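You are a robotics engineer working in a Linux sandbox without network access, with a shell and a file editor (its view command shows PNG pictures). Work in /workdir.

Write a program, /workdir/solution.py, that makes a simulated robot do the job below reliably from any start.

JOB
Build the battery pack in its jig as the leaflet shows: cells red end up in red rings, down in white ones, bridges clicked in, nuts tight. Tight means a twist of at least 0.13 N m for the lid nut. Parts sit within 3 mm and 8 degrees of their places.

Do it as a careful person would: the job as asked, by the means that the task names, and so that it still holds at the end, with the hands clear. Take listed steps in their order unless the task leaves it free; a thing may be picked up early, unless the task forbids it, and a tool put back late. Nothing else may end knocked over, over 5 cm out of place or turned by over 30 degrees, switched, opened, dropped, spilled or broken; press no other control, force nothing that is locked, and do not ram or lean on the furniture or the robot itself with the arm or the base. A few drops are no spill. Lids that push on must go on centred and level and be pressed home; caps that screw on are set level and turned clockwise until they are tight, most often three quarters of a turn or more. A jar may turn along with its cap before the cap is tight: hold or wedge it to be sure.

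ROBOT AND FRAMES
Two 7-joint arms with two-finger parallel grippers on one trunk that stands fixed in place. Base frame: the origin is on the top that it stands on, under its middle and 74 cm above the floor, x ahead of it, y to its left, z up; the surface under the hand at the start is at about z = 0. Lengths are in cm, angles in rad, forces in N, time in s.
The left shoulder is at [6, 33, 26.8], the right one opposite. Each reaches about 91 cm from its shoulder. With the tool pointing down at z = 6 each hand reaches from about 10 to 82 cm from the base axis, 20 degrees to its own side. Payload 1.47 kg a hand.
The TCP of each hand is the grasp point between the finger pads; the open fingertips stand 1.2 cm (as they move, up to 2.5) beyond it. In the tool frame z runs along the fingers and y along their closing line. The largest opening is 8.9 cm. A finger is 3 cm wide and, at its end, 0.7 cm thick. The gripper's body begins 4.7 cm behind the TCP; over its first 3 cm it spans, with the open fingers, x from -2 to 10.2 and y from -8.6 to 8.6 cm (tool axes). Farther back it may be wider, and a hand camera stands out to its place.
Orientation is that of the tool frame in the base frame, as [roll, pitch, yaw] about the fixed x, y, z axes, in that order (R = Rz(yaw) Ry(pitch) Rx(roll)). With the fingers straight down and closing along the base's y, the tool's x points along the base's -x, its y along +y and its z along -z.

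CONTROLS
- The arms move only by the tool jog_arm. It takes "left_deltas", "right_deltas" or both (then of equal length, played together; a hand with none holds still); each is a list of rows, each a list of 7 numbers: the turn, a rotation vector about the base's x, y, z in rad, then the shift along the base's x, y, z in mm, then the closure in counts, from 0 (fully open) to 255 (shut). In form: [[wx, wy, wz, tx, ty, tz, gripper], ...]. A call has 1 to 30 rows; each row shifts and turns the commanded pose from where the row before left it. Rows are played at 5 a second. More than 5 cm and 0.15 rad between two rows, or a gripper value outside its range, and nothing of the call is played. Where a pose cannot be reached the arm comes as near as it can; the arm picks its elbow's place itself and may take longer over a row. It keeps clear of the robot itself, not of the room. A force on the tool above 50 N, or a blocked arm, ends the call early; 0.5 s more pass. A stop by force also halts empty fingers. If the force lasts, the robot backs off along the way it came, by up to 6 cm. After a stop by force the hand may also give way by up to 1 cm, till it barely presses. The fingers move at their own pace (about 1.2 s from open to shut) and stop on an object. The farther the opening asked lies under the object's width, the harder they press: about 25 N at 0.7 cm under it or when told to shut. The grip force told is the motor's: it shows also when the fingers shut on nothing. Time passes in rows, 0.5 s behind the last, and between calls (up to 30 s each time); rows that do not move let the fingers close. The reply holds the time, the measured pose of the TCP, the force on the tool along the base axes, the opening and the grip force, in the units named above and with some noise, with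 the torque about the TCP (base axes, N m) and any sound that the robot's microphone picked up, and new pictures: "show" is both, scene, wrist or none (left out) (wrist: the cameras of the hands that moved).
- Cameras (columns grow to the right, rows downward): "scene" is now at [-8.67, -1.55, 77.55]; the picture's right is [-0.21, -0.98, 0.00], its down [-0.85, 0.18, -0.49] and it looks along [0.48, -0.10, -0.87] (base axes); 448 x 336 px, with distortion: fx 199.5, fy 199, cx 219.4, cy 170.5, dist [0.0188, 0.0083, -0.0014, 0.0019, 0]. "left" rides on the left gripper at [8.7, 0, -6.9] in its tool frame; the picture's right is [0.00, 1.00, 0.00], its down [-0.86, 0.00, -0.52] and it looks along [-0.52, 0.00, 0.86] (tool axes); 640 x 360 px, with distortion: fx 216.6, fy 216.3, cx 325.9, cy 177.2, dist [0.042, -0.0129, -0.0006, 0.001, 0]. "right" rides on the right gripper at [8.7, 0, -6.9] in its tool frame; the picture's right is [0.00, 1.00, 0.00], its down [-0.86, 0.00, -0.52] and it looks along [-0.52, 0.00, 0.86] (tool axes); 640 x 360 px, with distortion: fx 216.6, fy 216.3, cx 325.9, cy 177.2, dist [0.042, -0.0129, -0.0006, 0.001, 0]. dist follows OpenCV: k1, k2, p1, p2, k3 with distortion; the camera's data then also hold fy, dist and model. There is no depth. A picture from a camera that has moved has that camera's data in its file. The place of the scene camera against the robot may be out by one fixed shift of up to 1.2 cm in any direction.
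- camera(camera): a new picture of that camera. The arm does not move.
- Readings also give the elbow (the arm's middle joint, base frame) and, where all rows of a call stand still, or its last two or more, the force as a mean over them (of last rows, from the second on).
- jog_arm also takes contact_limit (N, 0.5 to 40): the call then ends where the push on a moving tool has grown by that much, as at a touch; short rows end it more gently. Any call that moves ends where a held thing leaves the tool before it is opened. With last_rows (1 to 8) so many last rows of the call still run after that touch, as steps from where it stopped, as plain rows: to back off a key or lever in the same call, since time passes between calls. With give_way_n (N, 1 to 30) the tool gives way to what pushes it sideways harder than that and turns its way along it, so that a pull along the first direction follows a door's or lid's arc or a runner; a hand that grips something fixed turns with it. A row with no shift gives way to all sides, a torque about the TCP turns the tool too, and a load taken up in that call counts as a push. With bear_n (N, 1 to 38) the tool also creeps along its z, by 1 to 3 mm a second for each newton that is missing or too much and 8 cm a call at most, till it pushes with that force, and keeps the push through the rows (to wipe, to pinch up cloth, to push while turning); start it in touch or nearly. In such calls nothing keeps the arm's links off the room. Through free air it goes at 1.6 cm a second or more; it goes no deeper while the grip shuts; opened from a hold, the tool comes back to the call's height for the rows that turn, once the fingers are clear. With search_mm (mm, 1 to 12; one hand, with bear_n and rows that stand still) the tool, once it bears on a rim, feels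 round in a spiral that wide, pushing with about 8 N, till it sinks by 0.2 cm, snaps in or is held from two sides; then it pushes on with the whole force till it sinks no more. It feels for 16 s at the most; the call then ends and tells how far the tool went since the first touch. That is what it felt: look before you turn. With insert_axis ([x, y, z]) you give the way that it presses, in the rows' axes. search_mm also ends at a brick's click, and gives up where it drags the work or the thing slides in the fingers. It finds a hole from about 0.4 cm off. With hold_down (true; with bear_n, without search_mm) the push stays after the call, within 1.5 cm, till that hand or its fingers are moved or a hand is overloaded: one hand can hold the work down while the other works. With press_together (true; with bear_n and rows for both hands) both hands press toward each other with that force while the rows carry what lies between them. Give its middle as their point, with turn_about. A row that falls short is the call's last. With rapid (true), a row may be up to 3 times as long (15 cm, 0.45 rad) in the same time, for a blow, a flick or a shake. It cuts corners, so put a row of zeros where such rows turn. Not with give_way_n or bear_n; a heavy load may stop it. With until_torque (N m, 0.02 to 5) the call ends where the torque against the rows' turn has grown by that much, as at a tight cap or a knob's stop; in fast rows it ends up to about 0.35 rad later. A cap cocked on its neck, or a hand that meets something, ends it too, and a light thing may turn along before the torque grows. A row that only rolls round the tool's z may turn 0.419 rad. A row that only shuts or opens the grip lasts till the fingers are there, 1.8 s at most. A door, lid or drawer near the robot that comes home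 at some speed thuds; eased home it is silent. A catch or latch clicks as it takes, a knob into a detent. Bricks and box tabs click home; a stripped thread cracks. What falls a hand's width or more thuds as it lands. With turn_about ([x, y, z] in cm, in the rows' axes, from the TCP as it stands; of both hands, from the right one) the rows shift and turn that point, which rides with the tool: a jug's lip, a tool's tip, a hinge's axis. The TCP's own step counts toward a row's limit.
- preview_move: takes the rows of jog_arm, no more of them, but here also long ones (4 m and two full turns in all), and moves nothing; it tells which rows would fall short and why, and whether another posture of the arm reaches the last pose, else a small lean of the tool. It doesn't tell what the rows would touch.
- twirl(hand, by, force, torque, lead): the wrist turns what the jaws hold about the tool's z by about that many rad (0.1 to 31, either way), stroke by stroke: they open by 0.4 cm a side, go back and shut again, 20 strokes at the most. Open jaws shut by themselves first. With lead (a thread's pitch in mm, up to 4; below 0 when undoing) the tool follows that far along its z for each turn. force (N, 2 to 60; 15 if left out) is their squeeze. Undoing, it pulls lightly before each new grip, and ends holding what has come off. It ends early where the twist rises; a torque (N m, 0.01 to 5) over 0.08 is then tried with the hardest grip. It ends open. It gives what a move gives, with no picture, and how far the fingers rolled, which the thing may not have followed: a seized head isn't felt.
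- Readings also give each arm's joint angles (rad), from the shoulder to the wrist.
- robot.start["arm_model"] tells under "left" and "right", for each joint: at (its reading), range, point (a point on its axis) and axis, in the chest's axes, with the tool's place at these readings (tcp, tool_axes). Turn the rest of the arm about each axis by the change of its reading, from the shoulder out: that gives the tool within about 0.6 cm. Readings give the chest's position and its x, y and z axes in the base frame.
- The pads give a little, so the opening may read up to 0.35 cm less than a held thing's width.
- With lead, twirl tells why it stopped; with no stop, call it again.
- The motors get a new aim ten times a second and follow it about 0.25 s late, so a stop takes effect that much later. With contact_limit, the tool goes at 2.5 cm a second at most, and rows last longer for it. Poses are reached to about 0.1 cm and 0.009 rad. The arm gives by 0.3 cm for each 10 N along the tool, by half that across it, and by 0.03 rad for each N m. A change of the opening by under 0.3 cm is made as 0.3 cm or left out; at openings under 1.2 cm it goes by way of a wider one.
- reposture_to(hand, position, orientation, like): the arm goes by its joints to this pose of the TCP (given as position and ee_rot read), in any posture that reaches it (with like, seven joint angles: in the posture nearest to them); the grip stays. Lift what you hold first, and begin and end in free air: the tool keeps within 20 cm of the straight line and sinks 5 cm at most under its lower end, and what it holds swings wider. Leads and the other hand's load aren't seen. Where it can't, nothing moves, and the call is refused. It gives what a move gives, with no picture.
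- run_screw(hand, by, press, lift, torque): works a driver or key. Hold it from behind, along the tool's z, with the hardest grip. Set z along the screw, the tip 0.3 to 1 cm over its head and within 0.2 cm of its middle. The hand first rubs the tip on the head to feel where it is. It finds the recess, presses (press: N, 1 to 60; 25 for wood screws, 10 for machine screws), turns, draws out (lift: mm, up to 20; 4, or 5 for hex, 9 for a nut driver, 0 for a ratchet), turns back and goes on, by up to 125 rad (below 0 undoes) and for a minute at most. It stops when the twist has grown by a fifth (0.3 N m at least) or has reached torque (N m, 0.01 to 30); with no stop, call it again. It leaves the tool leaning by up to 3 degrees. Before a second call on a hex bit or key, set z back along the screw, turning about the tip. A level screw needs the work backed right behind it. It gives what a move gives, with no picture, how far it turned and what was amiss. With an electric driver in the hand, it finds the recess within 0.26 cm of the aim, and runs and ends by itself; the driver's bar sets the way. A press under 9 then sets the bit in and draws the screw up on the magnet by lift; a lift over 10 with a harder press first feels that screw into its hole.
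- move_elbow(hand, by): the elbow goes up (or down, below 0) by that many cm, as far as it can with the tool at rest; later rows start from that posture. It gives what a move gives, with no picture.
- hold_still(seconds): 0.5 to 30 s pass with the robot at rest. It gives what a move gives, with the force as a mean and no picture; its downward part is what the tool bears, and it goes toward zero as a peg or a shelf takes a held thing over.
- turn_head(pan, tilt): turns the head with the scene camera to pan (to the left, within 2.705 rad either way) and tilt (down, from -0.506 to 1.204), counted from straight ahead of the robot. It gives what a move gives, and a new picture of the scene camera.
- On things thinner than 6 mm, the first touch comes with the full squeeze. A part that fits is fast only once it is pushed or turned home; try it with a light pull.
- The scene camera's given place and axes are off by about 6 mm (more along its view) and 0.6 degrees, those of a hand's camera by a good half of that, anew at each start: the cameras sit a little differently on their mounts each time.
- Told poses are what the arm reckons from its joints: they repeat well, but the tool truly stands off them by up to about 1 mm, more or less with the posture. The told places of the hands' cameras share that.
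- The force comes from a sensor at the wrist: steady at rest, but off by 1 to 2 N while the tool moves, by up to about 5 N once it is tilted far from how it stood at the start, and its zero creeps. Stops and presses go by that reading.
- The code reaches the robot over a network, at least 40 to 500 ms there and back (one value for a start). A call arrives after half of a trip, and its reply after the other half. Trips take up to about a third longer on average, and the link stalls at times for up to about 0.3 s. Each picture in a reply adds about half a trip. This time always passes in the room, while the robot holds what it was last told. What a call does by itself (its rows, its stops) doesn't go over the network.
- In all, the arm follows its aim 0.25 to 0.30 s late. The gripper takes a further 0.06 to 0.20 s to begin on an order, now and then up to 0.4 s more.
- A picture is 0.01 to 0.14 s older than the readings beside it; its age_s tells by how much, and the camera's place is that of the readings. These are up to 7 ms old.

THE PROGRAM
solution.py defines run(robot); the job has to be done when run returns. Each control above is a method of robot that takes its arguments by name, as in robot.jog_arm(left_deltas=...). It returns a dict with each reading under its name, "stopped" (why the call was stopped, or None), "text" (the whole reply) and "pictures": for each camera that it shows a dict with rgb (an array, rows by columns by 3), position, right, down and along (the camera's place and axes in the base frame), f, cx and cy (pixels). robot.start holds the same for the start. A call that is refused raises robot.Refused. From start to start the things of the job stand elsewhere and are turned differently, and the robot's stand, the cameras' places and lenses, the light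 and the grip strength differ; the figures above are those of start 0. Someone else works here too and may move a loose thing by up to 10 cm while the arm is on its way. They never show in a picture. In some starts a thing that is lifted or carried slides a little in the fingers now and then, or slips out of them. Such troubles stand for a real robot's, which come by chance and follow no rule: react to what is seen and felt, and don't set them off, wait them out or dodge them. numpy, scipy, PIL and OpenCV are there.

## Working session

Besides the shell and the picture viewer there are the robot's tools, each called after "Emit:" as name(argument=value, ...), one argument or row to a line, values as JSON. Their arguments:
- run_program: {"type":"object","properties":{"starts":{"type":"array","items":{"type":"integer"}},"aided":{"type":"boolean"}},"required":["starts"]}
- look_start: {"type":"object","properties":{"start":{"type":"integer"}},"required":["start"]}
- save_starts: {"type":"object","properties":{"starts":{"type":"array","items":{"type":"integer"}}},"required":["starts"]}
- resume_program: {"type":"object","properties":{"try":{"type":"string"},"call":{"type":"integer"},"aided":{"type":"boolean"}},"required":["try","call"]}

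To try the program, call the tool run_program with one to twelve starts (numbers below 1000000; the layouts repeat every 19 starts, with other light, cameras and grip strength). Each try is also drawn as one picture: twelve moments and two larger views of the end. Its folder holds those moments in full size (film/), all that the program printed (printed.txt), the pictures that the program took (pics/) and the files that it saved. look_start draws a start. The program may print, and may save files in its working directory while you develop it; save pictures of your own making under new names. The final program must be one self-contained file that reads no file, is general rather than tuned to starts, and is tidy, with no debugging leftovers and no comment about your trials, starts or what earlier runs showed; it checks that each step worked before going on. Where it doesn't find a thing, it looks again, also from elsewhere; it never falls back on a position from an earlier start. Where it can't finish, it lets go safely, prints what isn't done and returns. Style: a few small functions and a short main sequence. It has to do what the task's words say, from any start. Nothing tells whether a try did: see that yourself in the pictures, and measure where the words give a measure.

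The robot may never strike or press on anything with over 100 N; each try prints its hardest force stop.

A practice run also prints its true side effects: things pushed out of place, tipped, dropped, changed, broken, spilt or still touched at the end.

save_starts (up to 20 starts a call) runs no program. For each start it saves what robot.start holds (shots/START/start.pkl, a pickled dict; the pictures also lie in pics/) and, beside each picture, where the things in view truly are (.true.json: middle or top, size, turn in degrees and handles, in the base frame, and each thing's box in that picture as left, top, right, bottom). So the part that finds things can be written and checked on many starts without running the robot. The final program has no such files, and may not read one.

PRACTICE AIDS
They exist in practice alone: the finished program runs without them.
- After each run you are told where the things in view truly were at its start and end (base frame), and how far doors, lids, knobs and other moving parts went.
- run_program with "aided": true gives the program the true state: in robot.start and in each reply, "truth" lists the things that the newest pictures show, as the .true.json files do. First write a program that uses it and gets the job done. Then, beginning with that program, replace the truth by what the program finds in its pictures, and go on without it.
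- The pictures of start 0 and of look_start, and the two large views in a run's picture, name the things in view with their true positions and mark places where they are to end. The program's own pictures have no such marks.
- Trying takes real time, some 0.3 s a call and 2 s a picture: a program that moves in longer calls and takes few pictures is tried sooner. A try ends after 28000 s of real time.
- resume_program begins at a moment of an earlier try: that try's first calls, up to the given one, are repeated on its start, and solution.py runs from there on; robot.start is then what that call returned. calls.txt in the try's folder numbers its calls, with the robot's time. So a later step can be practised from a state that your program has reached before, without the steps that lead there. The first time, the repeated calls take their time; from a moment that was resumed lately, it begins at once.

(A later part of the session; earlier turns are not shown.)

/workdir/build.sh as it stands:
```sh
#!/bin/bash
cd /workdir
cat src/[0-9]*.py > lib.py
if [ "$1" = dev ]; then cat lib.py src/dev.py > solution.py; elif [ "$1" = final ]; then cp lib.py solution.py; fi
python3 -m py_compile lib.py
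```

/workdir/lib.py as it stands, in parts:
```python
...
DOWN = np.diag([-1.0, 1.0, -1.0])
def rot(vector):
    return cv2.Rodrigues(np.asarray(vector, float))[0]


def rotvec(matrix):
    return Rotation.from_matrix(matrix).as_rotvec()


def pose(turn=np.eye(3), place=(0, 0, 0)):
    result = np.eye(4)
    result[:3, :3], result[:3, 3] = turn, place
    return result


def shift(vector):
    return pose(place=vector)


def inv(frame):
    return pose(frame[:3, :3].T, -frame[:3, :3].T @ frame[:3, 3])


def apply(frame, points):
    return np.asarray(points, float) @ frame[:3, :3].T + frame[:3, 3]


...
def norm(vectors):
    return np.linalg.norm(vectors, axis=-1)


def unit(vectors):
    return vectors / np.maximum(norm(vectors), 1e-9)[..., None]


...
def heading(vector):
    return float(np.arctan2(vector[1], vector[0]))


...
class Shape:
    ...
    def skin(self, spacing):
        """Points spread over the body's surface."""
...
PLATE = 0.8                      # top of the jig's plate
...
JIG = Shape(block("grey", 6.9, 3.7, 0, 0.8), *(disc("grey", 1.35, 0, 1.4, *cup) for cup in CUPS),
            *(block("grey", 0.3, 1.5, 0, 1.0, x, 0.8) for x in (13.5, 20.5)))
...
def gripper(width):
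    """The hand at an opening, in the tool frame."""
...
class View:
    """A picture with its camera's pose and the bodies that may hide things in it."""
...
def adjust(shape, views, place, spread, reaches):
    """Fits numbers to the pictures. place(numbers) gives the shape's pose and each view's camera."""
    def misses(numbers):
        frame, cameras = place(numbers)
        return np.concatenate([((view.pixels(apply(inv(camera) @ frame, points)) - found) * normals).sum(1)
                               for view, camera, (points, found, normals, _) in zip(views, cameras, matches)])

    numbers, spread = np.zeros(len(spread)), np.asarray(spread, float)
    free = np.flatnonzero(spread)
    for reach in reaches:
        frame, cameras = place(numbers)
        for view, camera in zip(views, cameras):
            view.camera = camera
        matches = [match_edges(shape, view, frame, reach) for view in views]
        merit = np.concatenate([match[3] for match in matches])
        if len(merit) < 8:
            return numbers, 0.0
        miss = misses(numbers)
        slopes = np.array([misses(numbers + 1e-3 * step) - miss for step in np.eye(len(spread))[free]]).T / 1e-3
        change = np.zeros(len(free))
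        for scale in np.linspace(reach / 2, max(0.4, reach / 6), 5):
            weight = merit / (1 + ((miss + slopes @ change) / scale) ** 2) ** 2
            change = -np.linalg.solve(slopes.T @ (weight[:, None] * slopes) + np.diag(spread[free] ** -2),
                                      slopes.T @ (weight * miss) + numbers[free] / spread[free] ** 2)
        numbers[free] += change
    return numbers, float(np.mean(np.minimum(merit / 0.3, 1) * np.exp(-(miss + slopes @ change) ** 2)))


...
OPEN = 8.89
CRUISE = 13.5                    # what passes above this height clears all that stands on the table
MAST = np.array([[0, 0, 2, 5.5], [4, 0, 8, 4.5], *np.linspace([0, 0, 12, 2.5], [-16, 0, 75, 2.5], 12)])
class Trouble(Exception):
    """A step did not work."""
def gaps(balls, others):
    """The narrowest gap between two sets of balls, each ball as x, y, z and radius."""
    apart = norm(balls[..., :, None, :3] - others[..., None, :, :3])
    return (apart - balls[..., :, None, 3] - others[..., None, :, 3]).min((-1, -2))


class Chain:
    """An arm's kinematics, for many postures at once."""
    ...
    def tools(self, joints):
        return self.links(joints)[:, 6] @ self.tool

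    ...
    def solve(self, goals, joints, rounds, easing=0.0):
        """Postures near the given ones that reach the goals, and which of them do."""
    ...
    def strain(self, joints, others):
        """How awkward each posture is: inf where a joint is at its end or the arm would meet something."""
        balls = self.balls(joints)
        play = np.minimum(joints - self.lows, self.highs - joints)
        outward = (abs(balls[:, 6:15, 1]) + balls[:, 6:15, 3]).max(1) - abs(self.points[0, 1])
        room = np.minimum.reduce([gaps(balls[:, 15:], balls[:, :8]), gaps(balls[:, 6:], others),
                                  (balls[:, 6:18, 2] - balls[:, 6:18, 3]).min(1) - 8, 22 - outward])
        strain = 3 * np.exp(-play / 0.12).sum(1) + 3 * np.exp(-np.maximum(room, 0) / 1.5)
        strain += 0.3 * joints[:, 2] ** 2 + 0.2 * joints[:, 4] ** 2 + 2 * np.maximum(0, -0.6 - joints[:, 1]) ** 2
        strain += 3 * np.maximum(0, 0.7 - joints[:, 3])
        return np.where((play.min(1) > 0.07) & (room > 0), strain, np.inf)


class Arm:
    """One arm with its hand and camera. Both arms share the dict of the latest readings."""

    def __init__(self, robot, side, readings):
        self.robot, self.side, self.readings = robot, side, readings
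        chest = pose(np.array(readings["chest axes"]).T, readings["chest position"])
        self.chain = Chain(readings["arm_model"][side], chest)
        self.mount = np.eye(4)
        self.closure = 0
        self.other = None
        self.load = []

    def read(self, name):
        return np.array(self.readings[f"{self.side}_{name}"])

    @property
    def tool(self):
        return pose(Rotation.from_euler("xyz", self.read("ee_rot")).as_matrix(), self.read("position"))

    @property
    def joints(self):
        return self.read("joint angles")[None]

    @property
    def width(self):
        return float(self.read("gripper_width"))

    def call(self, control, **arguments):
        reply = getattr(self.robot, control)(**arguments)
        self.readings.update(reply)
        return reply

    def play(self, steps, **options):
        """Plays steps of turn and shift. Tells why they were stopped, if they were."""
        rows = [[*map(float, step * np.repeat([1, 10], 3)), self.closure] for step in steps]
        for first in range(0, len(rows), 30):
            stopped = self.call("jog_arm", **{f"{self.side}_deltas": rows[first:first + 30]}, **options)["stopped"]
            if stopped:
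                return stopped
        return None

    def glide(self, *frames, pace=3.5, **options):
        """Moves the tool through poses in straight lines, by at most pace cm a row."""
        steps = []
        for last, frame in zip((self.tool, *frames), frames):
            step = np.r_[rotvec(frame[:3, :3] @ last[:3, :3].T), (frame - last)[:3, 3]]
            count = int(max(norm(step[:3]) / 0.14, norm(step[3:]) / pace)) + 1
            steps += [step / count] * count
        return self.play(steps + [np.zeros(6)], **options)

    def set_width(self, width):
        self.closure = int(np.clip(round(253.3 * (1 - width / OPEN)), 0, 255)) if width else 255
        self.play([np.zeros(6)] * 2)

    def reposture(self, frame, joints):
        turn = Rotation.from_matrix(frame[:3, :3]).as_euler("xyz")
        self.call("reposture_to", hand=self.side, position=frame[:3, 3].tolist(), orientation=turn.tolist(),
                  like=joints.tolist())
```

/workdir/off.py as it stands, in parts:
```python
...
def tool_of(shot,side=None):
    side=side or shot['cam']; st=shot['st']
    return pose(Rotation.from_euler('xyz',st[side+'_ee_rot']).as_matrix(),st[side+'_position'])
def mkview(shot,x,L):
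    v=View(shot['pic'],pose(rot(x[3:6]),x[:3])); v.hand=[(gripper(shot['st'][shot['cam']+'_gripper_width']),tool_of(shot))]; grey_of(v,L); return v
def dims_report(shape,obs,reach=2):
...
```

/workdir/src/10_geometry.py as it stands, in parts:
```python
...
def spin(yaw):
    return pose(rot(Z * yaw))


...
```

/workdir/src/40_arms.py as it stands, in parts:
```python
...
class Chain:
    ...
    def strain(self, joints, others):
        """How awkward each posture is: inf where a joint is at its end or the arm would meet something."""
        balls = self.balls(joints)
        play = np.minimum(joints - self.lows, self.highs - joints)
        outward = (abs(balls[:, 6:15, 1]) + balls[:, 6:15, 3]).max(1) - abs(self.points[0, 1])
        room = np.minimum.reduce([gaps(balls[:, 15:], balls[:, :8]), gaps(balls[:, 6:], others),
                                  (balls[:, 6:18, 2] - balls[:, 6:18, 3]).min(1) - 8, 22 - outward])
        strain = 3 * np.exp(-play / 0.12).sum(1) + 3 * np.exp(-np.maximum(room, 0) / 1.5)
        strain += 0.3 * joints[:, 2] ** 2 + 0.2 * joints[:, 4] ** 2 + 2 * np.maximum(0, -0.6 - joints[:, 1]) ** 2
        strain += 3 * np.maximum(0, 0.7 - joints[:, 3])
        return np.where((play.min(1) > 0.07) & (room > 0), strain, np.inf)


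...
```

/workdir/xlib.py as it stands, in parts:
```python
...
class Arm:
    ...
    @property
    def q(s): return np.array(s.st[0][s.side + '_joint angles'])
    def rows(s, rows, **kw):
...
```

View /workdir/v/a.png

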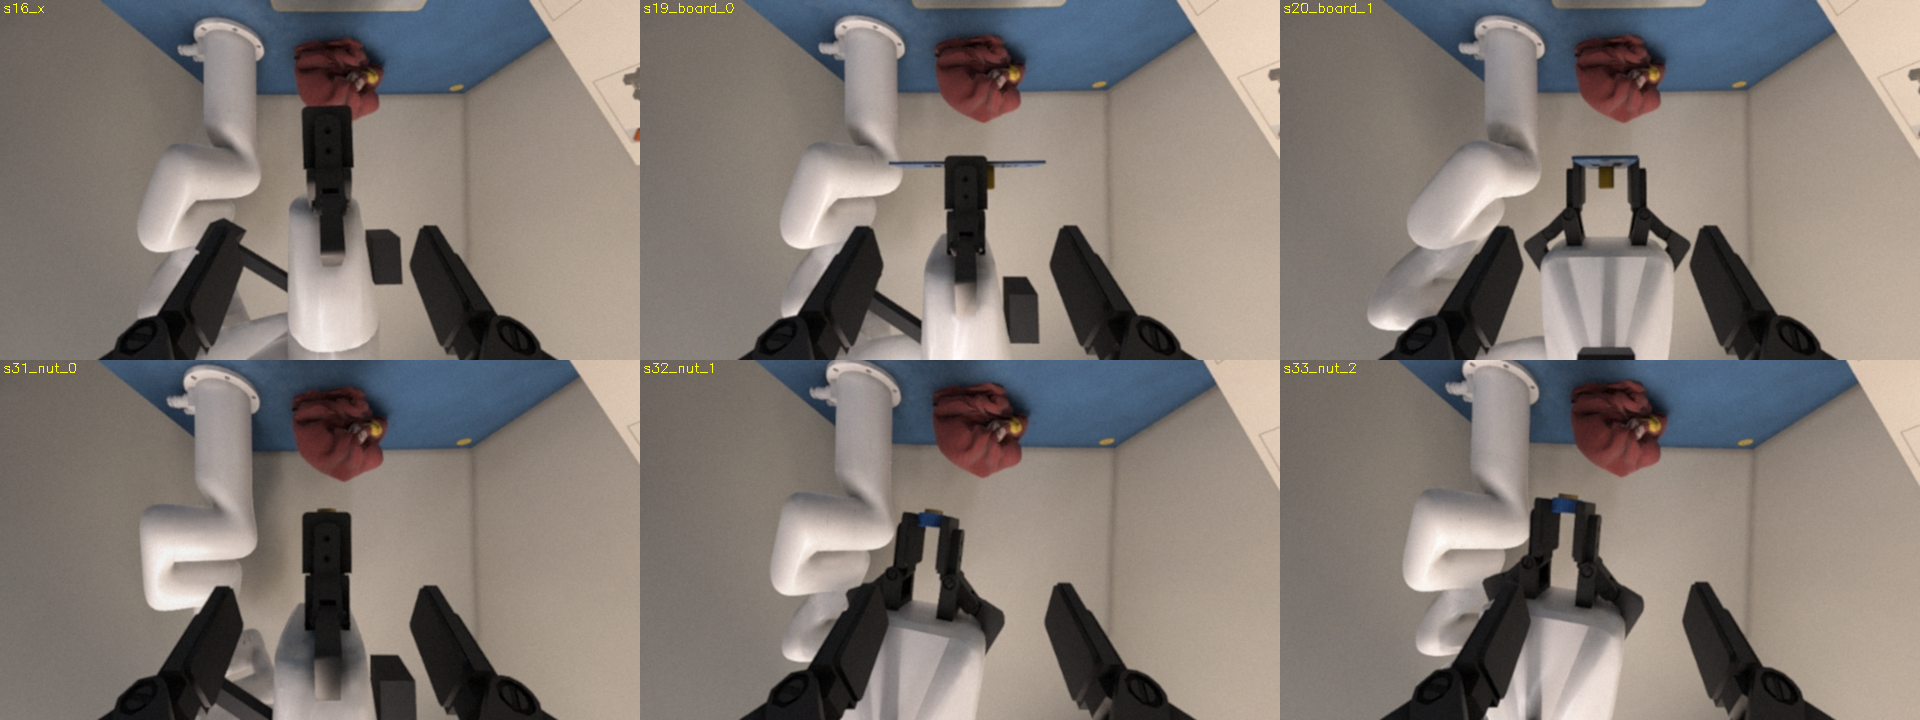

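```bash
cd /workdir; python3 - <<'E'
s=open('src/40_arms.py').read()
s=s.replace('''        strain += 0.3 * joints[:, 2] ** 2 + 0.2 * joints[:, 4] ** 2 + 2 * np.maximum(0, -0.6 - joints[:, 1]) ** 2
        strain += 3 * np.maximum(0, 0.7 - joints[:, 3])
''','''        elbow, wrist = balls[:, 9:11, :3].mean(1) - self.points[0], balls[:, 15, :3] - self.points[0]
        strain += ((elbow * unit(np.cross(Z, wrist))).sum(1) / 14) ** 2 + 0.2 * joints[:, 4] ** 2
        strain += 2 * np.maximum(0, -0.6 - joints[:, 1]) ** 2 + 3 * np.maximum(0, 0.7 - joints[:, 3])
''')
i=s.index('class Arm:')
s=s[:i]+'''class Arm:
    """One arm with its hand and camera. Both arms share the dict of the latest readings."""

    def __init__(self, robot, side, readings):
        self.robot, self.side, self.readings = robot, side, readings
        chest = pose(np.array(readings["chest axes"]).T, readings["chest position"])
        self.chain = Chain(readings["arm_model"][side], chest)
        self.outward = np.sign(self.chain.points[0, 1])
        self.mount, self.grey = np.eye(4), None
        self.closure = 0
        self.other = None
        self.load = None         # the held shape and its pose in the tool frame

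    def read(self, name):
        return np.array(self.readings[f"{self.side}_{name}"])

    @property
    def tool(self):
        return pose(Rotation.from_euler("xyz", self.read("ee_rot")).as_matrix(), self.read("position"))

    @property
    def joints(self):
        return self.read("joint angles")[None]

    @property
    def width(self):
        return float(self.read("gripper_width"))

    @property
    def hand(self):
        return gripper(round(self.width, 1))

    @property
    def rest(self):
        """A tool pose out of the other arm's way."""
        return pose(rot(Z * 0.6) @ DOWN, (22, 62, 32)) if self.outward > 0 else pose(DOWN, (44, -42, 40))

    def balls(self):
        return self.chain.balls(self.joints)[0]

    def hull(self):
        """Points on the hand and its load, in the tool frame."""
        load = [apply(self.load[1], self.load[0].skin(1.0))] if self.load else []
        return np.vstack([gripper(OPEN).skin(2.0), self.hand.skin(2.0), *load])

    def call(self, control, **arguments):
        reply = getattr(self.robot, control)(**arguments)
        self.readings.update({"pictures": {}, **reply})
        return reply

    def play(self, steps, show="none", **options):
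        """Plays steps of turn and shift. Tells why they were stopped, if they were."""
        rows = [[*map(float, step * np.repeat([1, 10], 3)), self.closure] for step in steps]
        while rows:
            deltas, rows = {f"{self.side}_deltas": rows[:30]}, rows[30:]
            stopped = self.call("jog_arm", **deltas, show="none" if rows else show, **options)["stopped"]
            if stopped:
                return stopped
        return None

    def glide(self, *frames, pace=4.0, **options):
        """Moves the tool through poses in straight lines, by at most pace cm a row."""
        steps = []
        for last, frame in zip((self.tool, *frames), frames):
            step = np.r_[rotvec(frame[:3, :3] @ last[:3, :3].T), (frame - last)[:3, 3]]
            count = int(max(norm(step[:3]) / 0.145, norm(step[3:]) / pace)) + 1
            steps += [step / count] * count
        return self.play(steps + [np.zeros(6)], **options)

    def aim_width(self, width):
        """Sets the opening that the next rows ask for; 0 shuts the fingers."""
        self.closure = int(np.clip(round(253.3 * (1 - width / OPEN)), 0, 255)) if width else 255

    def set_width(self, width, **options):
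        self.aim_width(width)
        return self.play([np.zeros(6)] * 2, **options)

    def reposture(self, frame, joints):
        turn = Rotation.from_matrix(frame[:3, :3]).as_euler("xyz")
        return self.call("reposture_to", hand=self.side, position=frame[:3, 3].tolist(), orientation=turn.tolist(),
                         like=joints.tolist())["stopped"]
'''
open('src/40_arms.py','w').write(s)
E
cat > src/50_bench.py <<'E'


# ---------------------------------------------------------------- the bench, and moving and looking over it

class Bench:
    """What is known of the table: the pack's pose, what is built into it and what lies loose."""

    def __init__(self):
        self.pack = shift((28, 0, PLATE)) @ spin(-np.pi / 2)     # where to look first
        self.stack = None
        self.parts = []

    def ground(self, points):
        """Height of the table under points, with room kept round the leaflet, the bag and the walls."""
        along, ahead, _ = np.moveaxis(apply(inv(self.pack), points), -1, 0)
        height = np.where((abs(along) < 30) & (abs(ahead) < 12), PLATE, 0.0)
        height = np.where((abs(along) < 33) & (ahead > 16.5), np.minimum((ahead - 14.5) * 1.4, 28), height)
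        height = np.where((along > 38) & (abs(ahead - 4) < 14), 13, height)
        return np.where((along > 63) | (ahead > 38), 40, height)

    def bodies(self, without=None):
        fixed = [(JIG, self.pack), (self.stack, self.pack)] if self.stack else []
        return fixed + [(part.kind.shape, part.frame) for part in self.parts if part is not without]


def aloft(bench, arm, frame, extra=0.0):
    """The pose raised until the hand and its load clear everything on the table."""
    points = apply(frame, arm.hull())
    lift = (np.maximum(bench.ground(points) + 3, CRUISE) + extra - points[:, 2]).max()
    return shift(Z * max(lift, 0)) @ frame


def route(bench, arm, goal):
    """Poses up, across and over the goal, the posture there, and whether the arm follows them with ease."""
    start, end = aloft(bench, arm, arm.tool), aloft(bench, arm, goal)
    first = arm.chain.solve(start[None], arm.joints, 10, easing=0.5)[0][0]
    (last,), (reached,) = arm.chain.postures(end[None])
    if not reached:
        raise Trouble("a pose is out of reach")
    between = arm.chain.tools(np.linspace(first, last, int(abs(last - first).max() / 0.28) + 2))[1:-1]
    frames = [start, *(aloft(bench, arm, frame) for frame in between), end]
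    postures = [arm.joints]
    for frame in (*frames, goal):
        postures.append(arm.chain.solve(frame[None], postures[-1], 4)[0])
    others = np.vstack([MAST, arm.other.balls()])
    strains = arm.chain.strain(np.vstack(postures[2:]), others)
    best = arm.chain.strain(arm.chain.postures(goal[None])[0], others)[0]
    return frames, last, np.isfinite(strains).all() and strains[-1] < best + 2


def travel(bench, arm, goal, via=(), **options):
    """Takes the tool through the via poses and then over everything to the goal."""
    if via:
        check(arm.glide(*via))
    frames, posture, easy = route(bench, arm, goal)
    if not easy:
        check(arm.glide(aloft(bench, arm, frames[0], 5)))
        check(arm.reposture(aloft(bench, arm, frames[-1], 5), posture))
        frames = frames[-1:]
    check(arm.glide(frames[0], *frames, frames[-1], goal, **options))
    if norm((arm.tool - goal)[:3, 3]) > 0.7 or norm(rotvec(arm.tool[:3, :3] @ goal[:3, :3].T)) > 0.07:
        raise Trouble("the arm fell short of a pose")


def check(stopped):
    if stopped:
        raise Trouble(stopped)


def vantage(bench, arm, target, distance, yaw):
    """An easy tool pose whose camera has a clear view of the target from about that distance and side."""
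    choices = list(itertools.product((0, -0.4, 0.4, -0.8, 0.8, -1.6, 1.6), (0.15, -0.1, 0.4, -0.35, 0.6)))
    frames = []
    for swing, tilt in choices:
        turn = rot(Z * (yaw + swing)) @ DOWN @ rot(Y * tilt)
        frames.append(aloft(bench, arm, pose(turn, target - turn @ (EYE + distance * GAZE))))
    joints, reached = arm.chain.postures(np.array(frames))
    strains = np.where(reached, arm.chain.strain(joints, np.vstack([MAST, arm.other.balls()])), np.inf)
    costs = strains + abs(np.array(choices) - [0, 0.15]) @ [4, 4]
    if np.isinf(costs.min()):
        raise Trouble("there is no view of a place")
    return frames[costs.argmin()]


def picture(bench, arm):
    """The view of the arm's camera, from the last reply if that has one."""
    pictures = arm.readings["pictures"] or arm.call("camera", camera=arm.side)["pictures"]
    view = View(pictures[arm.side], arm.mount, arm.grey)
    view.hand = [(arm.hand, arm.tool)]
    view.scene = bench.bodies()
    return view


def look(bench, arm, target, distance, yaw):
    travel(bench, arm, vantage(bench, arm, target, distance, yaw), show="wrist")
    return picture(bench, arm)
E
sed -i 's/^MAST = /EYE, GAZE = np.array([8.7, 0, -6.9]), np.array([-0.24, 0, 0.97])    # the hand camera and its freest direction\nMAST = /' src/40_arms.py
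cat > sim.py <<'E'
"""kinematic stand-in robot for offline dry runs"""
from lib import *
import pickle,re
np.set_printoptions(precision=2,suppress=True,linewidth=200)
def truth(n):
    out=[];cur=None
    for l in open('/workdir/truth_all.txt'):
        if l.startswith('=='): cur=int(l.split()[2]); continue
        if cur==n:
            v=[float(x) for x in re.findall(r'-?\d+\.?\d*',l[17:])]; out.append((l[3:17].strip(),np.array(v[:3]),v[6],v[7],v[8:]))
    return out
class Fake:
    class Refused(Exception): pass
    def __init__(s,n):
        s.start=pickle.load(open(f'/workdir/shots/{n}/start.pkl','rb')); s.rd=dict(s.start); s.t=0; s.log=[]
        s.A={k:Arm(None,k,s.rd) for k in('left','right')}; s.q={k:a.joints for k,a in s.A.items()}; s.cmd={k:a.chain.tools(s.q[k])[0] for k,a in s.A.items()}; s.worst=0
    def out(s,stopped=None):
        o={}
        for k,a in s.A.items():
            T=a.chain.tools(s.q[k])[0]; o[k+'_position']=T[:3,3]; o[k+'_ee_rot']=Rotation.from_matrix(T[:3,:3]).as_euler('xyz'); o[k+'_joint angles']=s.q[k][0]
        s.rd.update(o); return dict(o,stopped=stopped,clock=s.t,pictures=s.start['pictures'],text='',left_gripper_width=s.rd['left_gripper_width'],right_gripper_width=s.rd['right_gripper_width'])
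    def jog_arm(s,left_deltas=None,right_deltas=None,**kw):
        k,rows=('left',left_deltas) if left_deltas else ('right',right_deltas); a=s.A[k]; o=s.A['left' if k=='right' else 'right']
        for r in rows:
            r=np.array(r); assert norm(r[:3])<=.15 and norm(r[3:6])<=50
            s.cmd[k]=pose(rot(r[:3])@s.cmd[k][:3,:3],s.cmd[k][:3,3]+r[3:6]/10); s.q[k]=a.chain.solve(s.cmd[k][None],s.q[k],3)[0]; s.t+=.2
            st=a.chain.strain(s.q[k],np.vstack([MAST,o.balls()]))[0]; s.worst=max(s.worst,st)
        s.rd[k+'_gripper_width']=max(0,OPEN*(1-r[6]/253.3)); s.t+=1; return s.out()
    def reposture_to(s,hand,position,orientation,like):
        s.q[hand]=np.array(like)[None]; s.cmd[hand]=s.A[hand].chain.tools(s.q[hand])[0]; s.t+=6; s.log.append('REPOST'); return s.out()
    def camera(s,camera): s.t+=1; return s.out()
E
cat > t8.py <<'E'
from sim import *
import time
def stops(s): return [((0,-2),30,0),((-s*8,0),24,s*np.pi/2),((-s*14,-12),30,np.pi*s),((-s*3,0),25,-s*np.pi/2)]
for n in range(19):
    rb=Fake(n); rd=dict(rb.start); L,R=Arm(rb,'left',rd),Arm(rb,'right',rd); L.other,R.other=R,L; b=Bench(); t0=time.time()
    P=[t for t in truth(n) if t[0].startswith('lower')][0][1]
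    o=[]
    try:
        travel(b,L,L.rest); o.append(f'{rb.t:.0f}')
        look(b,R,np.array([30,-4,0]),40,0); b.pack=shift([*P[:2],.8])@spin(-np.pi/2)
        for a in (R,L):
            for uv,d,yaw in stops(a.outward):
                look(b,a,apply(b.pack,[*uv,1]),d,yaw); T=a.tool; o.append(f"{'R!' if rb.log else ''}{np.degrees(heading(-T[:3,0])):.0f}/{np.arcsin(T[2,0]):.2f}"); rb.log=[]
            if a is R: travel(b,R,R.rest); o.append(f"| {'R!' if rb.log else ''}{rb.t:.0f}"); rb.log=[]
    except Trouble as e: o.append(str(e))
    print(n,P[:2],*o,f't={rb.t:.0f} worst {rb.worst:.1f} cpu {time.time()-t0:.1f}')
E
./build.sh; python3 t8.py
```

```text
0 [33.5 -4.5] 16 -0/0.15 -90/0.15 180/-0.35 90/0.15 | 41 0/0.15 90/0.15 180/-0.10 -90/0.15 t=69 worst 2.3 cpu 3.8
1 [33.5 -9.5] 16 -0/0.15 R!-90/0.15 -180/-0.10 R!90/0.15 | R!55 -0/0.15 90/0.15 -180/-0.10 -90/0.15 t=83 worst 2.2 cpu 4.2
2 [28.5 -9.5] 16 0/0.15 -90/0.15 -180/-0.35 90/0.15 | 40 -0/0.15 90/0.15 -180/-0.10 R!-90/0.15 t=73 worst 2.1 cpu 3.1
3 [28.5 -4.5] 16 -0/0.15 -90/0.15 180/-0.35 90/0.15 | 41 0/0.15 90/0.15 180/-0.35 -90/0.15 t=70 worst 1.7 cpu 3.2
4 [28.5  5.5] 3 0/0.15 -90/0.15 -180/-0.35 90/0.15 | 29 -0/0.15 90/0.15 180/-0.35 R!-90/0.15 t=64 worst 1.4 cpu 2.9
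5 [33.5 -9.5] 16 -0/0.15 -90/0.15 180/-0.10 90/0.15 | 41 0/0.15 90/0.15 -180/-0.10 -90/0.15 t=69 worst 2.1 cpu 2.3
6 [33.5 -9.5] 15 -0/0.15 -90/0.15 -180/-0.10 90/0.15 | 40 -0/0.15 90/0.15 -180/-0.10 -90/0.15 t=69 worst 3.0 cpu 2.3
7 [33.5  5.5] 4 0/0.15 -90/0.15 180/-0.10 90/0.15 | 29 -0/0.15 90/0.15 180/-0.35 R!-90/0.15 t=64 worst 1.1 cpu 2.6
8 [ 28.5 -14.5] 16 R!0/0.15 -90/0.15 -180/-0.35 R!90/0.15 | R!57 0/0.15 90/0.15 180/0.15 -90/0.15 t=85 worst 3.0 cpu 2.8
9 [28.5 -4.5] 15 -0/0.15 -90/0.15 -180/-0.35 90/0.15 | 41 0/0.15 90/0.15 180/-0.35 -90/0.15 t=69 worst 1.9 cpu 2.7
10 [28.5 -4.5] 9 R!0/0.15 -90/0.15 -180/-0.35 90/0.15 | 34 0/0.15 90/0.15 180/-0.35 -90/0.15 t=62 worst inf cpu 2.7
11 [33.5  0.5] 9 R!-0/0.15 -90/0.15 -180/-0.35 90/0.15 | 36 -0/0.15 90/0.15 180/-0.35 -90/0.15 t=66 worst inf cpu 2.5
12 [28.5 -9.5] 9 R!-0/0.15 -90/0.15 180/-0.35 90/0.15 | 34 -0/0.15 90/0.15 -180/-0.10 R!-90/0.15 t=67 worst 2.2 cpu 1.8
13 [28.5 -9.5] 16 0/0.15 R!-90/0.15 -180/-0.35 R!90/0.15 | R!55 -0/0.15 90/0.15 -180/-0.10 R!-90/0.15 t=87 worst 2.1 cpu 2.3
14 [33.5 -4.5] 16 0/0.15 -90/0.15 -180/-0.35 90/0.15 | 41 -0/0.15 90/0.15 -180/-0.10 R!-90/0.15 t=74 worst 2.5 cpu 1.7
15 [33.5 -9.5] 16 -0/0.15 R!-90/0.15 -180/-0.10 R!90/0.15 | R!55 0/0.15 90/0.15 -180/-0.10 -90/0.15 t=83 worst 2.5 cpu 2.2
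16 [28.5  5.5] 4 -0/0.15 -90/0.15 -180/-0.35 90/0.15 | 29 -0/0.15 90/0.15 -180/-0.35 R!-90/0.15 t=64 worst 1.5 cpu 1.9
17 [33.5 -9.5] 16 0/0.15 R!-90/0.15 -180/-0.10 R!90/0.15 | R!55 -0/0.15 90/0.15 180/-0.10 -90/0.15 t=83 worst 2.5 cpu 2.0
18 [33.5  0.5] 17 -0/0.15 -90/0.15 -180/-0.35 90/0.15 | 42 -0/0.15 90/0.15 180/-0.35 -90/0.15 t=72 worst 1.6 cpu 1.3
```

```bash
cd /workdir; cat > t9.py <<'E'
from sim import *
import lib
exec(open('t8.py').read().split('\n')[2])
def why(ch,joints,others):
    balls=ch.balls(joints); play=np.minimum(joints-ch.lows,ch.highs-joints); outward=(abs(balls[:,6:15,1])+balls[:,6:15,3]).max(1)-33
    return np.c_[joints,gaps(balls[:,15:],balls[:,:8]),gaps(balls[:,6:],others[:14]),gaps(balls[:,6:],others[14:]),(balls[:,6:18,2]-balls[:,6:18,3]).min(1)-8,22-outward,ch.strain(joints,others)]
old=lib.route
def route(b,a,g):
    fr,last,easy=old(b,a,g)
    if not easy:
        ps=[a.joints]
        for f in (*fr,g): ps.append(a.chain.solve(f[None],ps[-1],4)[0])
        W=why(a.chain,np.vstack(ps+[last]),np.vstack([MAST,a.other.balls()])); print(a.side,g[:3,3]); print(W[sorted({0,1,int(W[:-1,-1].argmax()),len(W)-2,len(W)-1})])
    return fr,last,easy
lib.route=route
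for n in (0,1,4,8,10):
    print('==',n)
    rb=Fake(n); rd=dict(rb.start); L,R=Arm(rb,'left',rd),Arm(rb,'right',rd); L.other,R.other=R,L; b=Bench()
    P=[t for t in truth(n) if t[0].startswith('lower')][0][1]
    travel(b,L,L.rest)
    look(b,R,np.array([30,-4,0]),40,0); b.pack=shift([*P[:2],.8])@spin(-np.pi/2)
    for a in (R,L):
        for uv,d,yaw in stops(a.outward): look(b,a,apply(b.pack,[*uv,1]),d,yaw)
        if a is R: travel(b,R,R.rest)
E
python3 t9.py
```

```text
== 0
== 1
right [ 33.5  -22.85  17.56]
[[ 1.53 -0.3  -0.84  2.21 -0.13  1.26 -2.37 21.71 28.61 35.46 23.87  7.27  0.26]
 [ 1.53 -0.3  -0.84  2.21 -0.13  1.26 -2.37 21.71 28.61 35.46 23.87  7.27  0.26]
 [ 1.01 -0.65 -0.63  2.64 -0.26  1.04 -1.28 14.63 29.37 39.79 19.45 -0.59   inf]
 [ 0.86 -0.72 -0.58  2.74 -0.28  0.98 -1.03 11.79 30.62 42.42 17.9  -0.89   inf]
 [ 0.3  -0.6  -0.04  2.75  0.15  0.96 -1.39 14.2  25.22 42.42 17.9   8.8   0.12]]
right [33.5  -7.24 18.55]
[[-0.03 -1.07  0.35  2.71  0.31  1.57  0.11  7.97 19.22 36.5  18.47 15.24  1.89]
 [-0.03 -1.07  0.35  2.71  0.31  1.57  0.11  7.97 19.22 36.5  18.47 15.24  1.89]
 [-0.69 -0.86  1.26  2.29  0.69  1.33  1.76 19.65  3.07 19.27 18.89 21.62  2.81]
 [-0.69 -0.86  1.26  2.29  0.69  1.33  1.76 19.65  3.07 19.27 18.89 21.62  2.81]
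 [ 0.8  -0.18  0.01  2.34 -0.11  1.09  2.44 23.23 23.84 31.34 18.89 12.3   0.02]]
right [ 44. -42.  40.]
[[ 0.8  -0.18  0.01  2.34 -0.11  1.09  2.44 23.23 23.84 31.34 18.89 12.3   0.02]
 [ 0.8  -0.18  0.01  2.34 -0.11  1.09  2.44 23.23 23.84 31.34 18.89 12.3   0.02]
 [ 0.29 -0.3  -0.42  1.82 -0.12  1.59  3.03 25.99 26.69 43.   24.    9.31   inf]
 [ 0.29 -0.3  -0.42  1.82 -0.12  1.59  3.03 25.99 26.69 43.   24.    9.31   inf]
 [-0.23 -0.27 -0.    1.83  0.    1.58  2.91 26.12 24.02 39.35 24.1  11.1   0.9 ]]
== 4
left [28.5   3.24 18.55]
[[-0.18 -0.77  0.53  2.55  0.42  1.65  0.11  9.75 15.76 38.35 21.23 17.48  1.12]
 [-0.18 -0.77  0.53  2.55  0.42  1.65  0.11  9.75 15.76 38.35 21.23 17.48  1.12]
 [-0.59 -1.    1.26  2.27  0.8   1.45  1.83 18.14  1.08 23.24 18.89 21.48  4.56]
 [ 0.96 -0.18  0.01  2.34 -0.09  1.11  2.59 22.96 19.29 25.18 18.89 11.77  0.07]]
== 8
right [ 31.3  -14.5   23.53]
[[ 1.64 -0.26 -0.79  1.96 -0.07  1.47 -2.26 26.87 27.53 31.24 24.15  8.6   0.16]
 [ 1.64 -0.26 -0.79  1.96 -0.07  1.47 -2.26 26.87 27.53 31.24 24.15  8.6   0.16]
 [ 1.46 -0.62 -0.75  2.41 -0.31  1.33 -2.21 15.22 26.27 37.39 22.32 -1.01   inf]
 [ 1.46 -0.62 -0.75  2.41 -0.31  1.33 -2.21 15.22 26.27 37.39 22.32 -1.01   inf]
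 [ 0.59 -0.44 -0.01  2.42  0.08  1.28 -2.59 17.48 26.27 37.39 23.43  8.86  0.08]]
right [ 28.5  -12.24  18.55]
[[-0.33 -0.84  0.4   2.63  0.25  1.68 -0.13  7.54 13.38 32.54 20.62 18.87  1.  ]
 [-0.33 -0.84  0.4   2.63  0.25  1.68 -0.13  7.54 13.38 32.54 20.62 18.87  1.  ]
 [-0.57 -1.18  1.1   2.49  0.82  1.52  1.58 13.22  1.08 20.3  17.27 21.85  5.75]
 [ 0.8  -0.43  0.02  2.57 -0.11  1.12  2.43 17.09 21.38 33.16 18.89  7.31  0.06]]
right [ 44. -42.  40.]
[[ 0.8  -0.43  0.02  2.57 -0.11  1.12  2.43 17.09 21.38 33.16 18.89  7.31  0.06]
 [ 0.8  -0.43  0.02  2.57 -0.11  1.12  2.43 17.09 21.38 33.16 18.89  7.31  0.06]
 [ 0.25 -0.29 -0.39  1.82 -0.11  1.59  3.01 26.01 26.53 43.13 24.03  9.47   inf]
 [ 0.25 -0.29 -0.39  1.82 -0.11  1.59  3.01 26.01 26.53 43.13 24.03  9.47   inf]
 [-0.23 -0.27 -0.    1.83  0.    1.58  2.91 26.13 24.01 39.84 24.11 11.09  0.89]]
== 10
left [22. 62. 32.]
[[ 1.42 -0.8  -0.8   2.18 -0.54  1.59 -2.34 16.48 34.15 16.01 20.96 -4.77   inf]
 [ 1.42 -0.8  -0.79  2.18 -0.54  1.59 -2.34 16.47 34.16 16.   20.95 -4.8    inf]
 [-0.64 -0.54 -0.32  2.25 -0.17  1.41  2.84 18.2  15.84 36.43 22.85 -0.37   inf]
 [-1.07 -0.5   0.    2.25 -0.    1.4   2.67 20.21 14.13 30.91 23.05  1.07  1.6 ]]
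```

```bash
cd /workdir; python3 - <<'E'
s=open('src/40_arms.py').read()
s=s.replace('''        outward = (abs(balls[:, 6:15, 1]) + balls[:, 6:15, 3]).max(1) - abs(self.points[0, 1])
''','').replace("min(1) - 8, 22 - outward])","min(1) - 8])")
s=s.replace('''        return pose(rot(Z * 0.6) @ DOWN, (22, 62, 32)) if self.outward > 0 else pose(DOWN, (44, -42, 40))''',
'''        swing = 0.9 if self.outward > 0 else -0.25
        joints = np.array([[swing, -0.3, 0, 1.85, 0, 1.6, np.clip(self.joints[0, 6], -2, 2)]])
        return self.chain.tools(joints)[0]''')
open('src/40_arms.py','w').write(s)
s=open('src/50_bench.py').read()
s=s.replace('''    def bodies(''','''    def surroundings(self, arm):
        """Balls that an arm has to keep off: the mast, the wall to the right and the other arm."""
        return np.vstack([MAST, [*apply(self.pack, (1059, 0, 30)), 1000], arm.other.balls()])

    def bodies(''')
s=s.replace("np.vstack([MAST, arm.other.balls()])","bench.surroundings(arm)")
open('src/50_bench.py','w').write(s)
s=open('sim.py').read()
s=s.replace("np.vstack([MAST,o.balls()])","np.vstack([MAST,o.balls()])")
open('sim.py','w').write(s)
E
./build.sh; python3 t8.py; python3 -c "
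from sim import *
rb=Fake(0)
for a in rb.A.values(): print(a.rest)"; grep -n "\[\[" runs/010_start14/printed.txt | head
```

```text
0 [33.5 -4.5] 3 -0/0.40 -90/0.15 180/-0.10 90/-0.10 | 27 -0/0.15 90/0.15 R!-180/0.15 -90/0.15 t=49 worst 1.2 cpu 1.8
1 [33.5 -9.5] 3 -0/0.15 -90/0.15 -180/-0.10 90/-0.10 | 27 0/0.15 90/0.15 180/0.15 -90/0.15 t=46 worst 1.4 cpu 1.7
2 [28.5 -9.5] 4 0/0.15 -90/0.15 R!180/-0.10 90/-0.10 | 33 0/0.15 90/0.15 180/0.15 -90/0.15 t=51 worst 2.0 cpu 1.1
3 [28.5 -4.5] 4 -0/0.40 -90/0.15 R!-180/-0.10 90/-0.10 | 32 -0/0.15 90/0.15 R!180/0.15 -90/0.15 t=55 worst 1.0 cpu 1.0
4 [28.5  5.5] 9 R!0/-0.35 -90/0.15 -180/-0.35 90/-0.35 | 40 -0/0.15 90/0.15 180/-0.10 -90/0.15 t=64 worst inf cpu 1.9
5 [33.5 -9.5] 4 0/0.15 -90/0.15 -180/-0.10 90/-0.10 | 28 -0/0.15 90/0.15 -180/0.15 -90/0.15 t=47 worst 1.0 cpu 1.7
6 [33.5 -9.5] 3 -0/0.15 -90/0.15 -180/-0.10 90/-0.10 | 28 -0/0.15 90/0.15 -180/0.15 -90/0.15 t=46 worst 0.8 cpu 1.2
7 [33.5  5.5] 5 -0/0.60 -90/0.15 180/-0.10 90/-0.35 | 30 -0/0.15 90/0.15 R!180/-0.10 -90/0.15 t=58 worst 2.9 cpu 1.7
8 [ 28.5 -14.5] 3 0/0.15 R!-90/0.15 180/-0.35 R!90/0.15 | 38 0/0.15 90/0.15 180/0.15 R!-90/0.15 t=61 worst 1.3 cpu 2.0
9 [28.5 -4.5] 3 -0/0.40 -90/0.15 R!180/-0.10 90/-0.10 | 32 -0/0.15 90/0.15 R!180/0.15 -90/0.15 t=54 worst 1.0 cpu 1.4
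10 [28.5 -4.5] 9 R!-0/0.40 -90/0.15 R!-180/-0.10 90/-0.10 | 38 0/0.15 90/0.15 R!180/0.15 -90/0.15 t=60 worst inf cpu 1.3
11 [33.5  0.5] 4 0/0.40 -90/0.15 R!180/-0.10 90/-0.35 | 33 -0/0.15 90/0.15 180/0.15 -90/0.15 t=51 worst 2.1 cpu 1.6
12 [28.5 -9.5] 3 -0/0.15 -90/0.15 180/-0.10 R!90/-0.10 | 33 -0/0.15 90/0.15 180/0.15 -90/0.15 t=51 worst 2.1 cpu 1.4
13 [28.5 -9.5] 4 -0/0.15 -90/0.15 -180/-0.10 90/-0.10 | 28 0/0.15 90/0.15 -180/0.15 -90/0.15 t=46 worst 2.0 cpu 1.6
14 [33.5 -4.5] 4 -0/0.40 -90/0.15 -180/-0.10 90/-0.10 | 27 0/0.15 90/0.15 R!-180/0.15 -90/0.15 t=50 worst 1.2 cpu 1.1
15 [33.5 -9.5] 3 -0/0.15 -90/0.15 -180/-0.10 90/-0.10 | 28 0/0.15 90/0.15 -180/0.15 -90/0.15 t=46 worst 1.3 cpu 1.4
16 [28.5  5.5] 9 R!0/-0.35 -90/0.15 180/-0.35 90/-0.35 | 40 -0/0.15 90/0.15 -180/-0.10 -90/0.15 t=64 worst inf cpu 2.2
17 [33.5 -9.5] 3 0/0.15 -90/0.15 -180/-0.10 90/-0.10 | 28 0/0.15 90/0.15 180/0.15 -90/0.15 t=46 worst 1.4 cpu 1.7
18 [33.5  0.5] 4 -0/0.40 -90/0.15 -180/-0.10 90/-0.35 | 28 0/0.15 90/0.15 R!180/0.15 -90/0.15 t=51 worst 1.3 cpu 1.4
[[-0.97 -0.24 -0.01 29.51]
 [-0.24  0.97  0.01  3.38]
 [ 0.    0.01 -1.   40.08]
 [ 0.    0.    0.    1.  ]]
[[ -0.18   0.98  -0.01  42.67]
 [  0.98   0.18   0.   -42.34]
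 [  0.    -0.01  -1.    40.08]
 [  0.     0.     0.     1.  ]]
28:twirl 10.86 [[-0.42 -0.52  1.1   2.53  0.57  0.95  3.06]]: t=604 p=[33.46 -9.75 14.  ] F=[-0.3  0.2 -0.2] M=[-0.02 -0.02 -0.02] w=3.31 stop=None ['stops so far: 1, the hardest at 50 N', 'fingers rolled: 18.5', 'strokes: 7']
32:twirl 10.74 [[ 0.09 -0.28  0.61  2.56  0.2   0.83  0.68]]: t=649 p=[33.54 -9.71 13.88] F=[-0.1  0.1 -0.2] M=[ 0.    0.   -0.01] w=3.36 stop=the twist at the wrist rose to the torque asked for ['stops so far: 1, the hardest at 50 N', 'fingers rolled: 6.336', 'strokes: 5']
42:twirl 10.91 [[ 0.39  0.01  0.5   2.3  -0.02  0.83  2.65]]: t=731 p=[33.52  0.77 13.96] F=[ 0.   0.2 -0.1] M=[-0.01  0.    0.  ] w=3.29 stop=None ['stops so far: 1, the hardest at 50 N', 'fingers rolled: 17.453', 'strokes: 7']
46:twirl 10.82 [[ 0.41  0.01  0.48  2.31 -0.03  0.82 -1.05]]: t=786 p=[33.49  0.68 13.87] F=[-0.2  0.2 -0.2] M=[-0.01 -0.02 -0.01] w=3.29 stop=the twist at the wrist rose to the torque asked for ['stops so far: 1, the hardest at 50 N', 'fingers rolled: 7.627', 'strokes: 6']
```

```bash
cd /workdir; sed -i 's/swing = 0.9 if self.outward > 0 else -0.25/swing = (1.0 if self.outward > 0 else -0.25) * self.chain.axes[0, 2]/' src/40_arms.py; ./build.sh; python3 t8.py
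```

```text
0 [33.5 -4.5] 5 -0/0.15 -90/0.15 180/-0.10 90/0.15 | 30 -0/0.15 90/0.15 R!-180/0.15 -90/0.15 t=56 worst 1.0 cpu 1.6
1 [33.5 -9.5] 6 -0/0.15 -90/0.15 -180/-0.10 90/0.15 | 31 0/0.15 90/0.15 180/0.15 -90/0.15 t=54 worst 1.0 cpu 1.6
2 [28.5 -9.5] 5 0/0.15 -90/0.15 R!180/-0.10 90/0.15 | 34 -0/0.15 90/0.15 -180/0.15 -90/0.15 t=57 worst 2.0 cpu 1.8
3 [28.5 -4.5] 5 -0/0.15 -90/0.15 R!-180/-0.10 90/0.15 | 35 0/0.15 90/0.15 R!180/0.15 -90/0.15 t=61 worst 0.5 cpu 1.3
4 [28.5  5.5] 4 0/0.15 -90/0.15 -180/-0.35 90/0.15 | 29 -0/0.15 90/0.15 R!180/-0.10 -90/0.15 t=61 worst 0.8 cpu 1.7
5 [33.5 -9.5] 6 -0/0.15 -90/0.15 180/-0.10 90/0.15 | 30 -0/0.15 90/0.15 -180/0.15 -90/0.15 t=54 worst 1.0 cpu 1.9
6 [33.5 -9.5] 6 -0/0.15 -90/0.15 -180/-0.10 90/0.15 | 30 -0/0.15 90/0.15 -180/0.15 -90/0.15 t=54 worst 0.7 cpu 1.4
7 [33.5  5.5] 4 0/0.15 -90/0.15 180/-0.10 90/0.15 | 30 -0/0.15 90/0.15 R!180/-0.10 -90/0.15 t=62 worst 1.0 cpu 1.6
8 [ 28.5 -14.5] 6 0/0.15 -90/0.15 -180/-0.35 90/0.15 | 30 0/0.15 90/0.15 180/0.15 -90/0.15 t=54 worst 2.3 cpu 1.6
9 [28.5 -4.5] 6 -0/0.15 -90/0.15 R!180/-0.10 90/0.15 | 35 0/0.15 90/0.15 R!180/0.15 -90/0.15 t=61 worst 0.7 cpu 1.1
10 [28.5 -4.5] 6 0/0.15 -90/0.15 R!-180/-0.10 90/0.15 | 35 0/0.15 90/0.15 180/0.15 -90/0.15 t=57 worst 2.0 cpu 1.1
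11 [33.5  0.5] 6 -0/0.15 -90/0.15 R!180/-0.10 90/0.15 | 36 -0/0.15 90/0.15 180/0.15 -90/0.15 t=57 worst 1.6 cpu 1.6
12 [28.5 -9.5] 6 -0/0.15 -90/0.15 -180/-0.10 R!90/0.15 | 36 0/0.15 90/0.15 -180/0.15 -90/0.15 t=58 worst 2.5 cpu 1.3
13 [28.5 -9.5] 5 0/0.15 -90/0.15 -180/-0.10 90/0.15 | 31 -0/0.15 90/0.15 -180/0.15 -90/0.15 t=54 worst 1.9 cpu 1.6
14 [33.5 -4.5] 5 0/0.15 -90/0.15 -180/-0.10 90/0.15 | 30 0/0.15 90/0.15 R!-180/0.15 -90/0.15 t=56 worst 0.9 cpu 1.5
15 [33.5 -9.5] 6 -0/0.15 -90/0.15 -180/-0.10 90/0.15 | 31 -0/0.15 90/0.15 -180/0.15 -90/0.15 t=55 worst 1.0 cpu 1.9
16 [28.5  5.5] 4 -0/0.15 -90/0.15 -180/-0.35 90/0.15 | 30 0/0.15 90/0.15 R!-180/-0.10 -90/0.15 t=62 worst 1.1 cpu 1.8
17 [33.5 -9.5] 6 0/0.15 -90/0.15 -180/-0.10 90/0.15 | 31 0/0.15 90/0.15 -180/0.15 -90/0.15 t=55 worst 1.0 cpu 1.9
18 [33.5  0.5] 5 -0/0.15 -90/0.15 -180/-0.10 90/0.15 | 31 -0/0.15 90/0.15 R!180/0.15 -90/0.15 t=57 worst 1.5 cpu 1.5
```

```bash
cd /workdir; cat > src/dev.py <<'E'


import pickle, time
def run(robot):
    rd=dict(robot.start); L,R=Arm(robot,'left',rd),Arm(robot,'right',rd); L.other,R.other=R,L; b=Bench(); S=[]; t0=time.time()
    def keep(a,tag):
        S.append(dict(tag=tag,cam=a.side,pic=rd['pictures'][a.side],st={k:v for k,v in rd.items() if k not in('pictures','text')},truth=rd.get('truth')))
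        print(tag,a.side,f"t={rd['clock']:.1f} real={time.time()-t0:.0f}",a.joints[0].round(2),a.chain.strain(a.joints,b.surroundings(a)).round(1),flush=True)
    print('wall',time.time())
    try:
        travel(b,L,L.rest)
        look(b,R,np.array([30,-4,0]),40,0); keep(R,'first')
        t=rd['truth']; t=t['things'] if isinstance(t,dict) else t
        P=[x for x in t if x['name'].startswith('lower')][0]; P=P.get('centre',P.get('middle')); b.pack=shift([*P[:2],.8])@spin(-np.pi/2)
        for a in (R,L):
            s=a.outward
            for uv,d,yaw in [((0,-2),30,0),((-s*8,0),24,s*np.pi/2),((-s*14,-12),30,np.pi*s),((-s*3,0),25,-s*np.pi/2)]:
                look(b,a,apply(b.pack,[*uv,1]),d,yaw); keep(a,'cal')
            if a is R: travel(b,R,R.rest)
    finally:
        pickle.dump(S,open('shots.pkl','wb'))
E
./build.sh dev; python3 -c "
from off import *
S=load('010_start14'); t=S[0]['truth']; print(type(t)); print(t[:2] if isinstance(t,list) else t.keys())"
```

```text
<class 'list'>
[{'name': 'pack cell', 'centre': [31.8, -7.1, 4.5], 'size': [1.8, 1.8, 6.5], 'yaw': -90.0, 'tilt': 0, 'foot_top_z': [1.2, 7.7]}, {'name': 'pack cell', 'centre': [31.7, -4.5, 4.5], 'size': [1.8, 1.8, 6.5], 'yaw': -90.0, 'tilt': 180, 'foot_top_z': [1.2, 7.7]}]
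```

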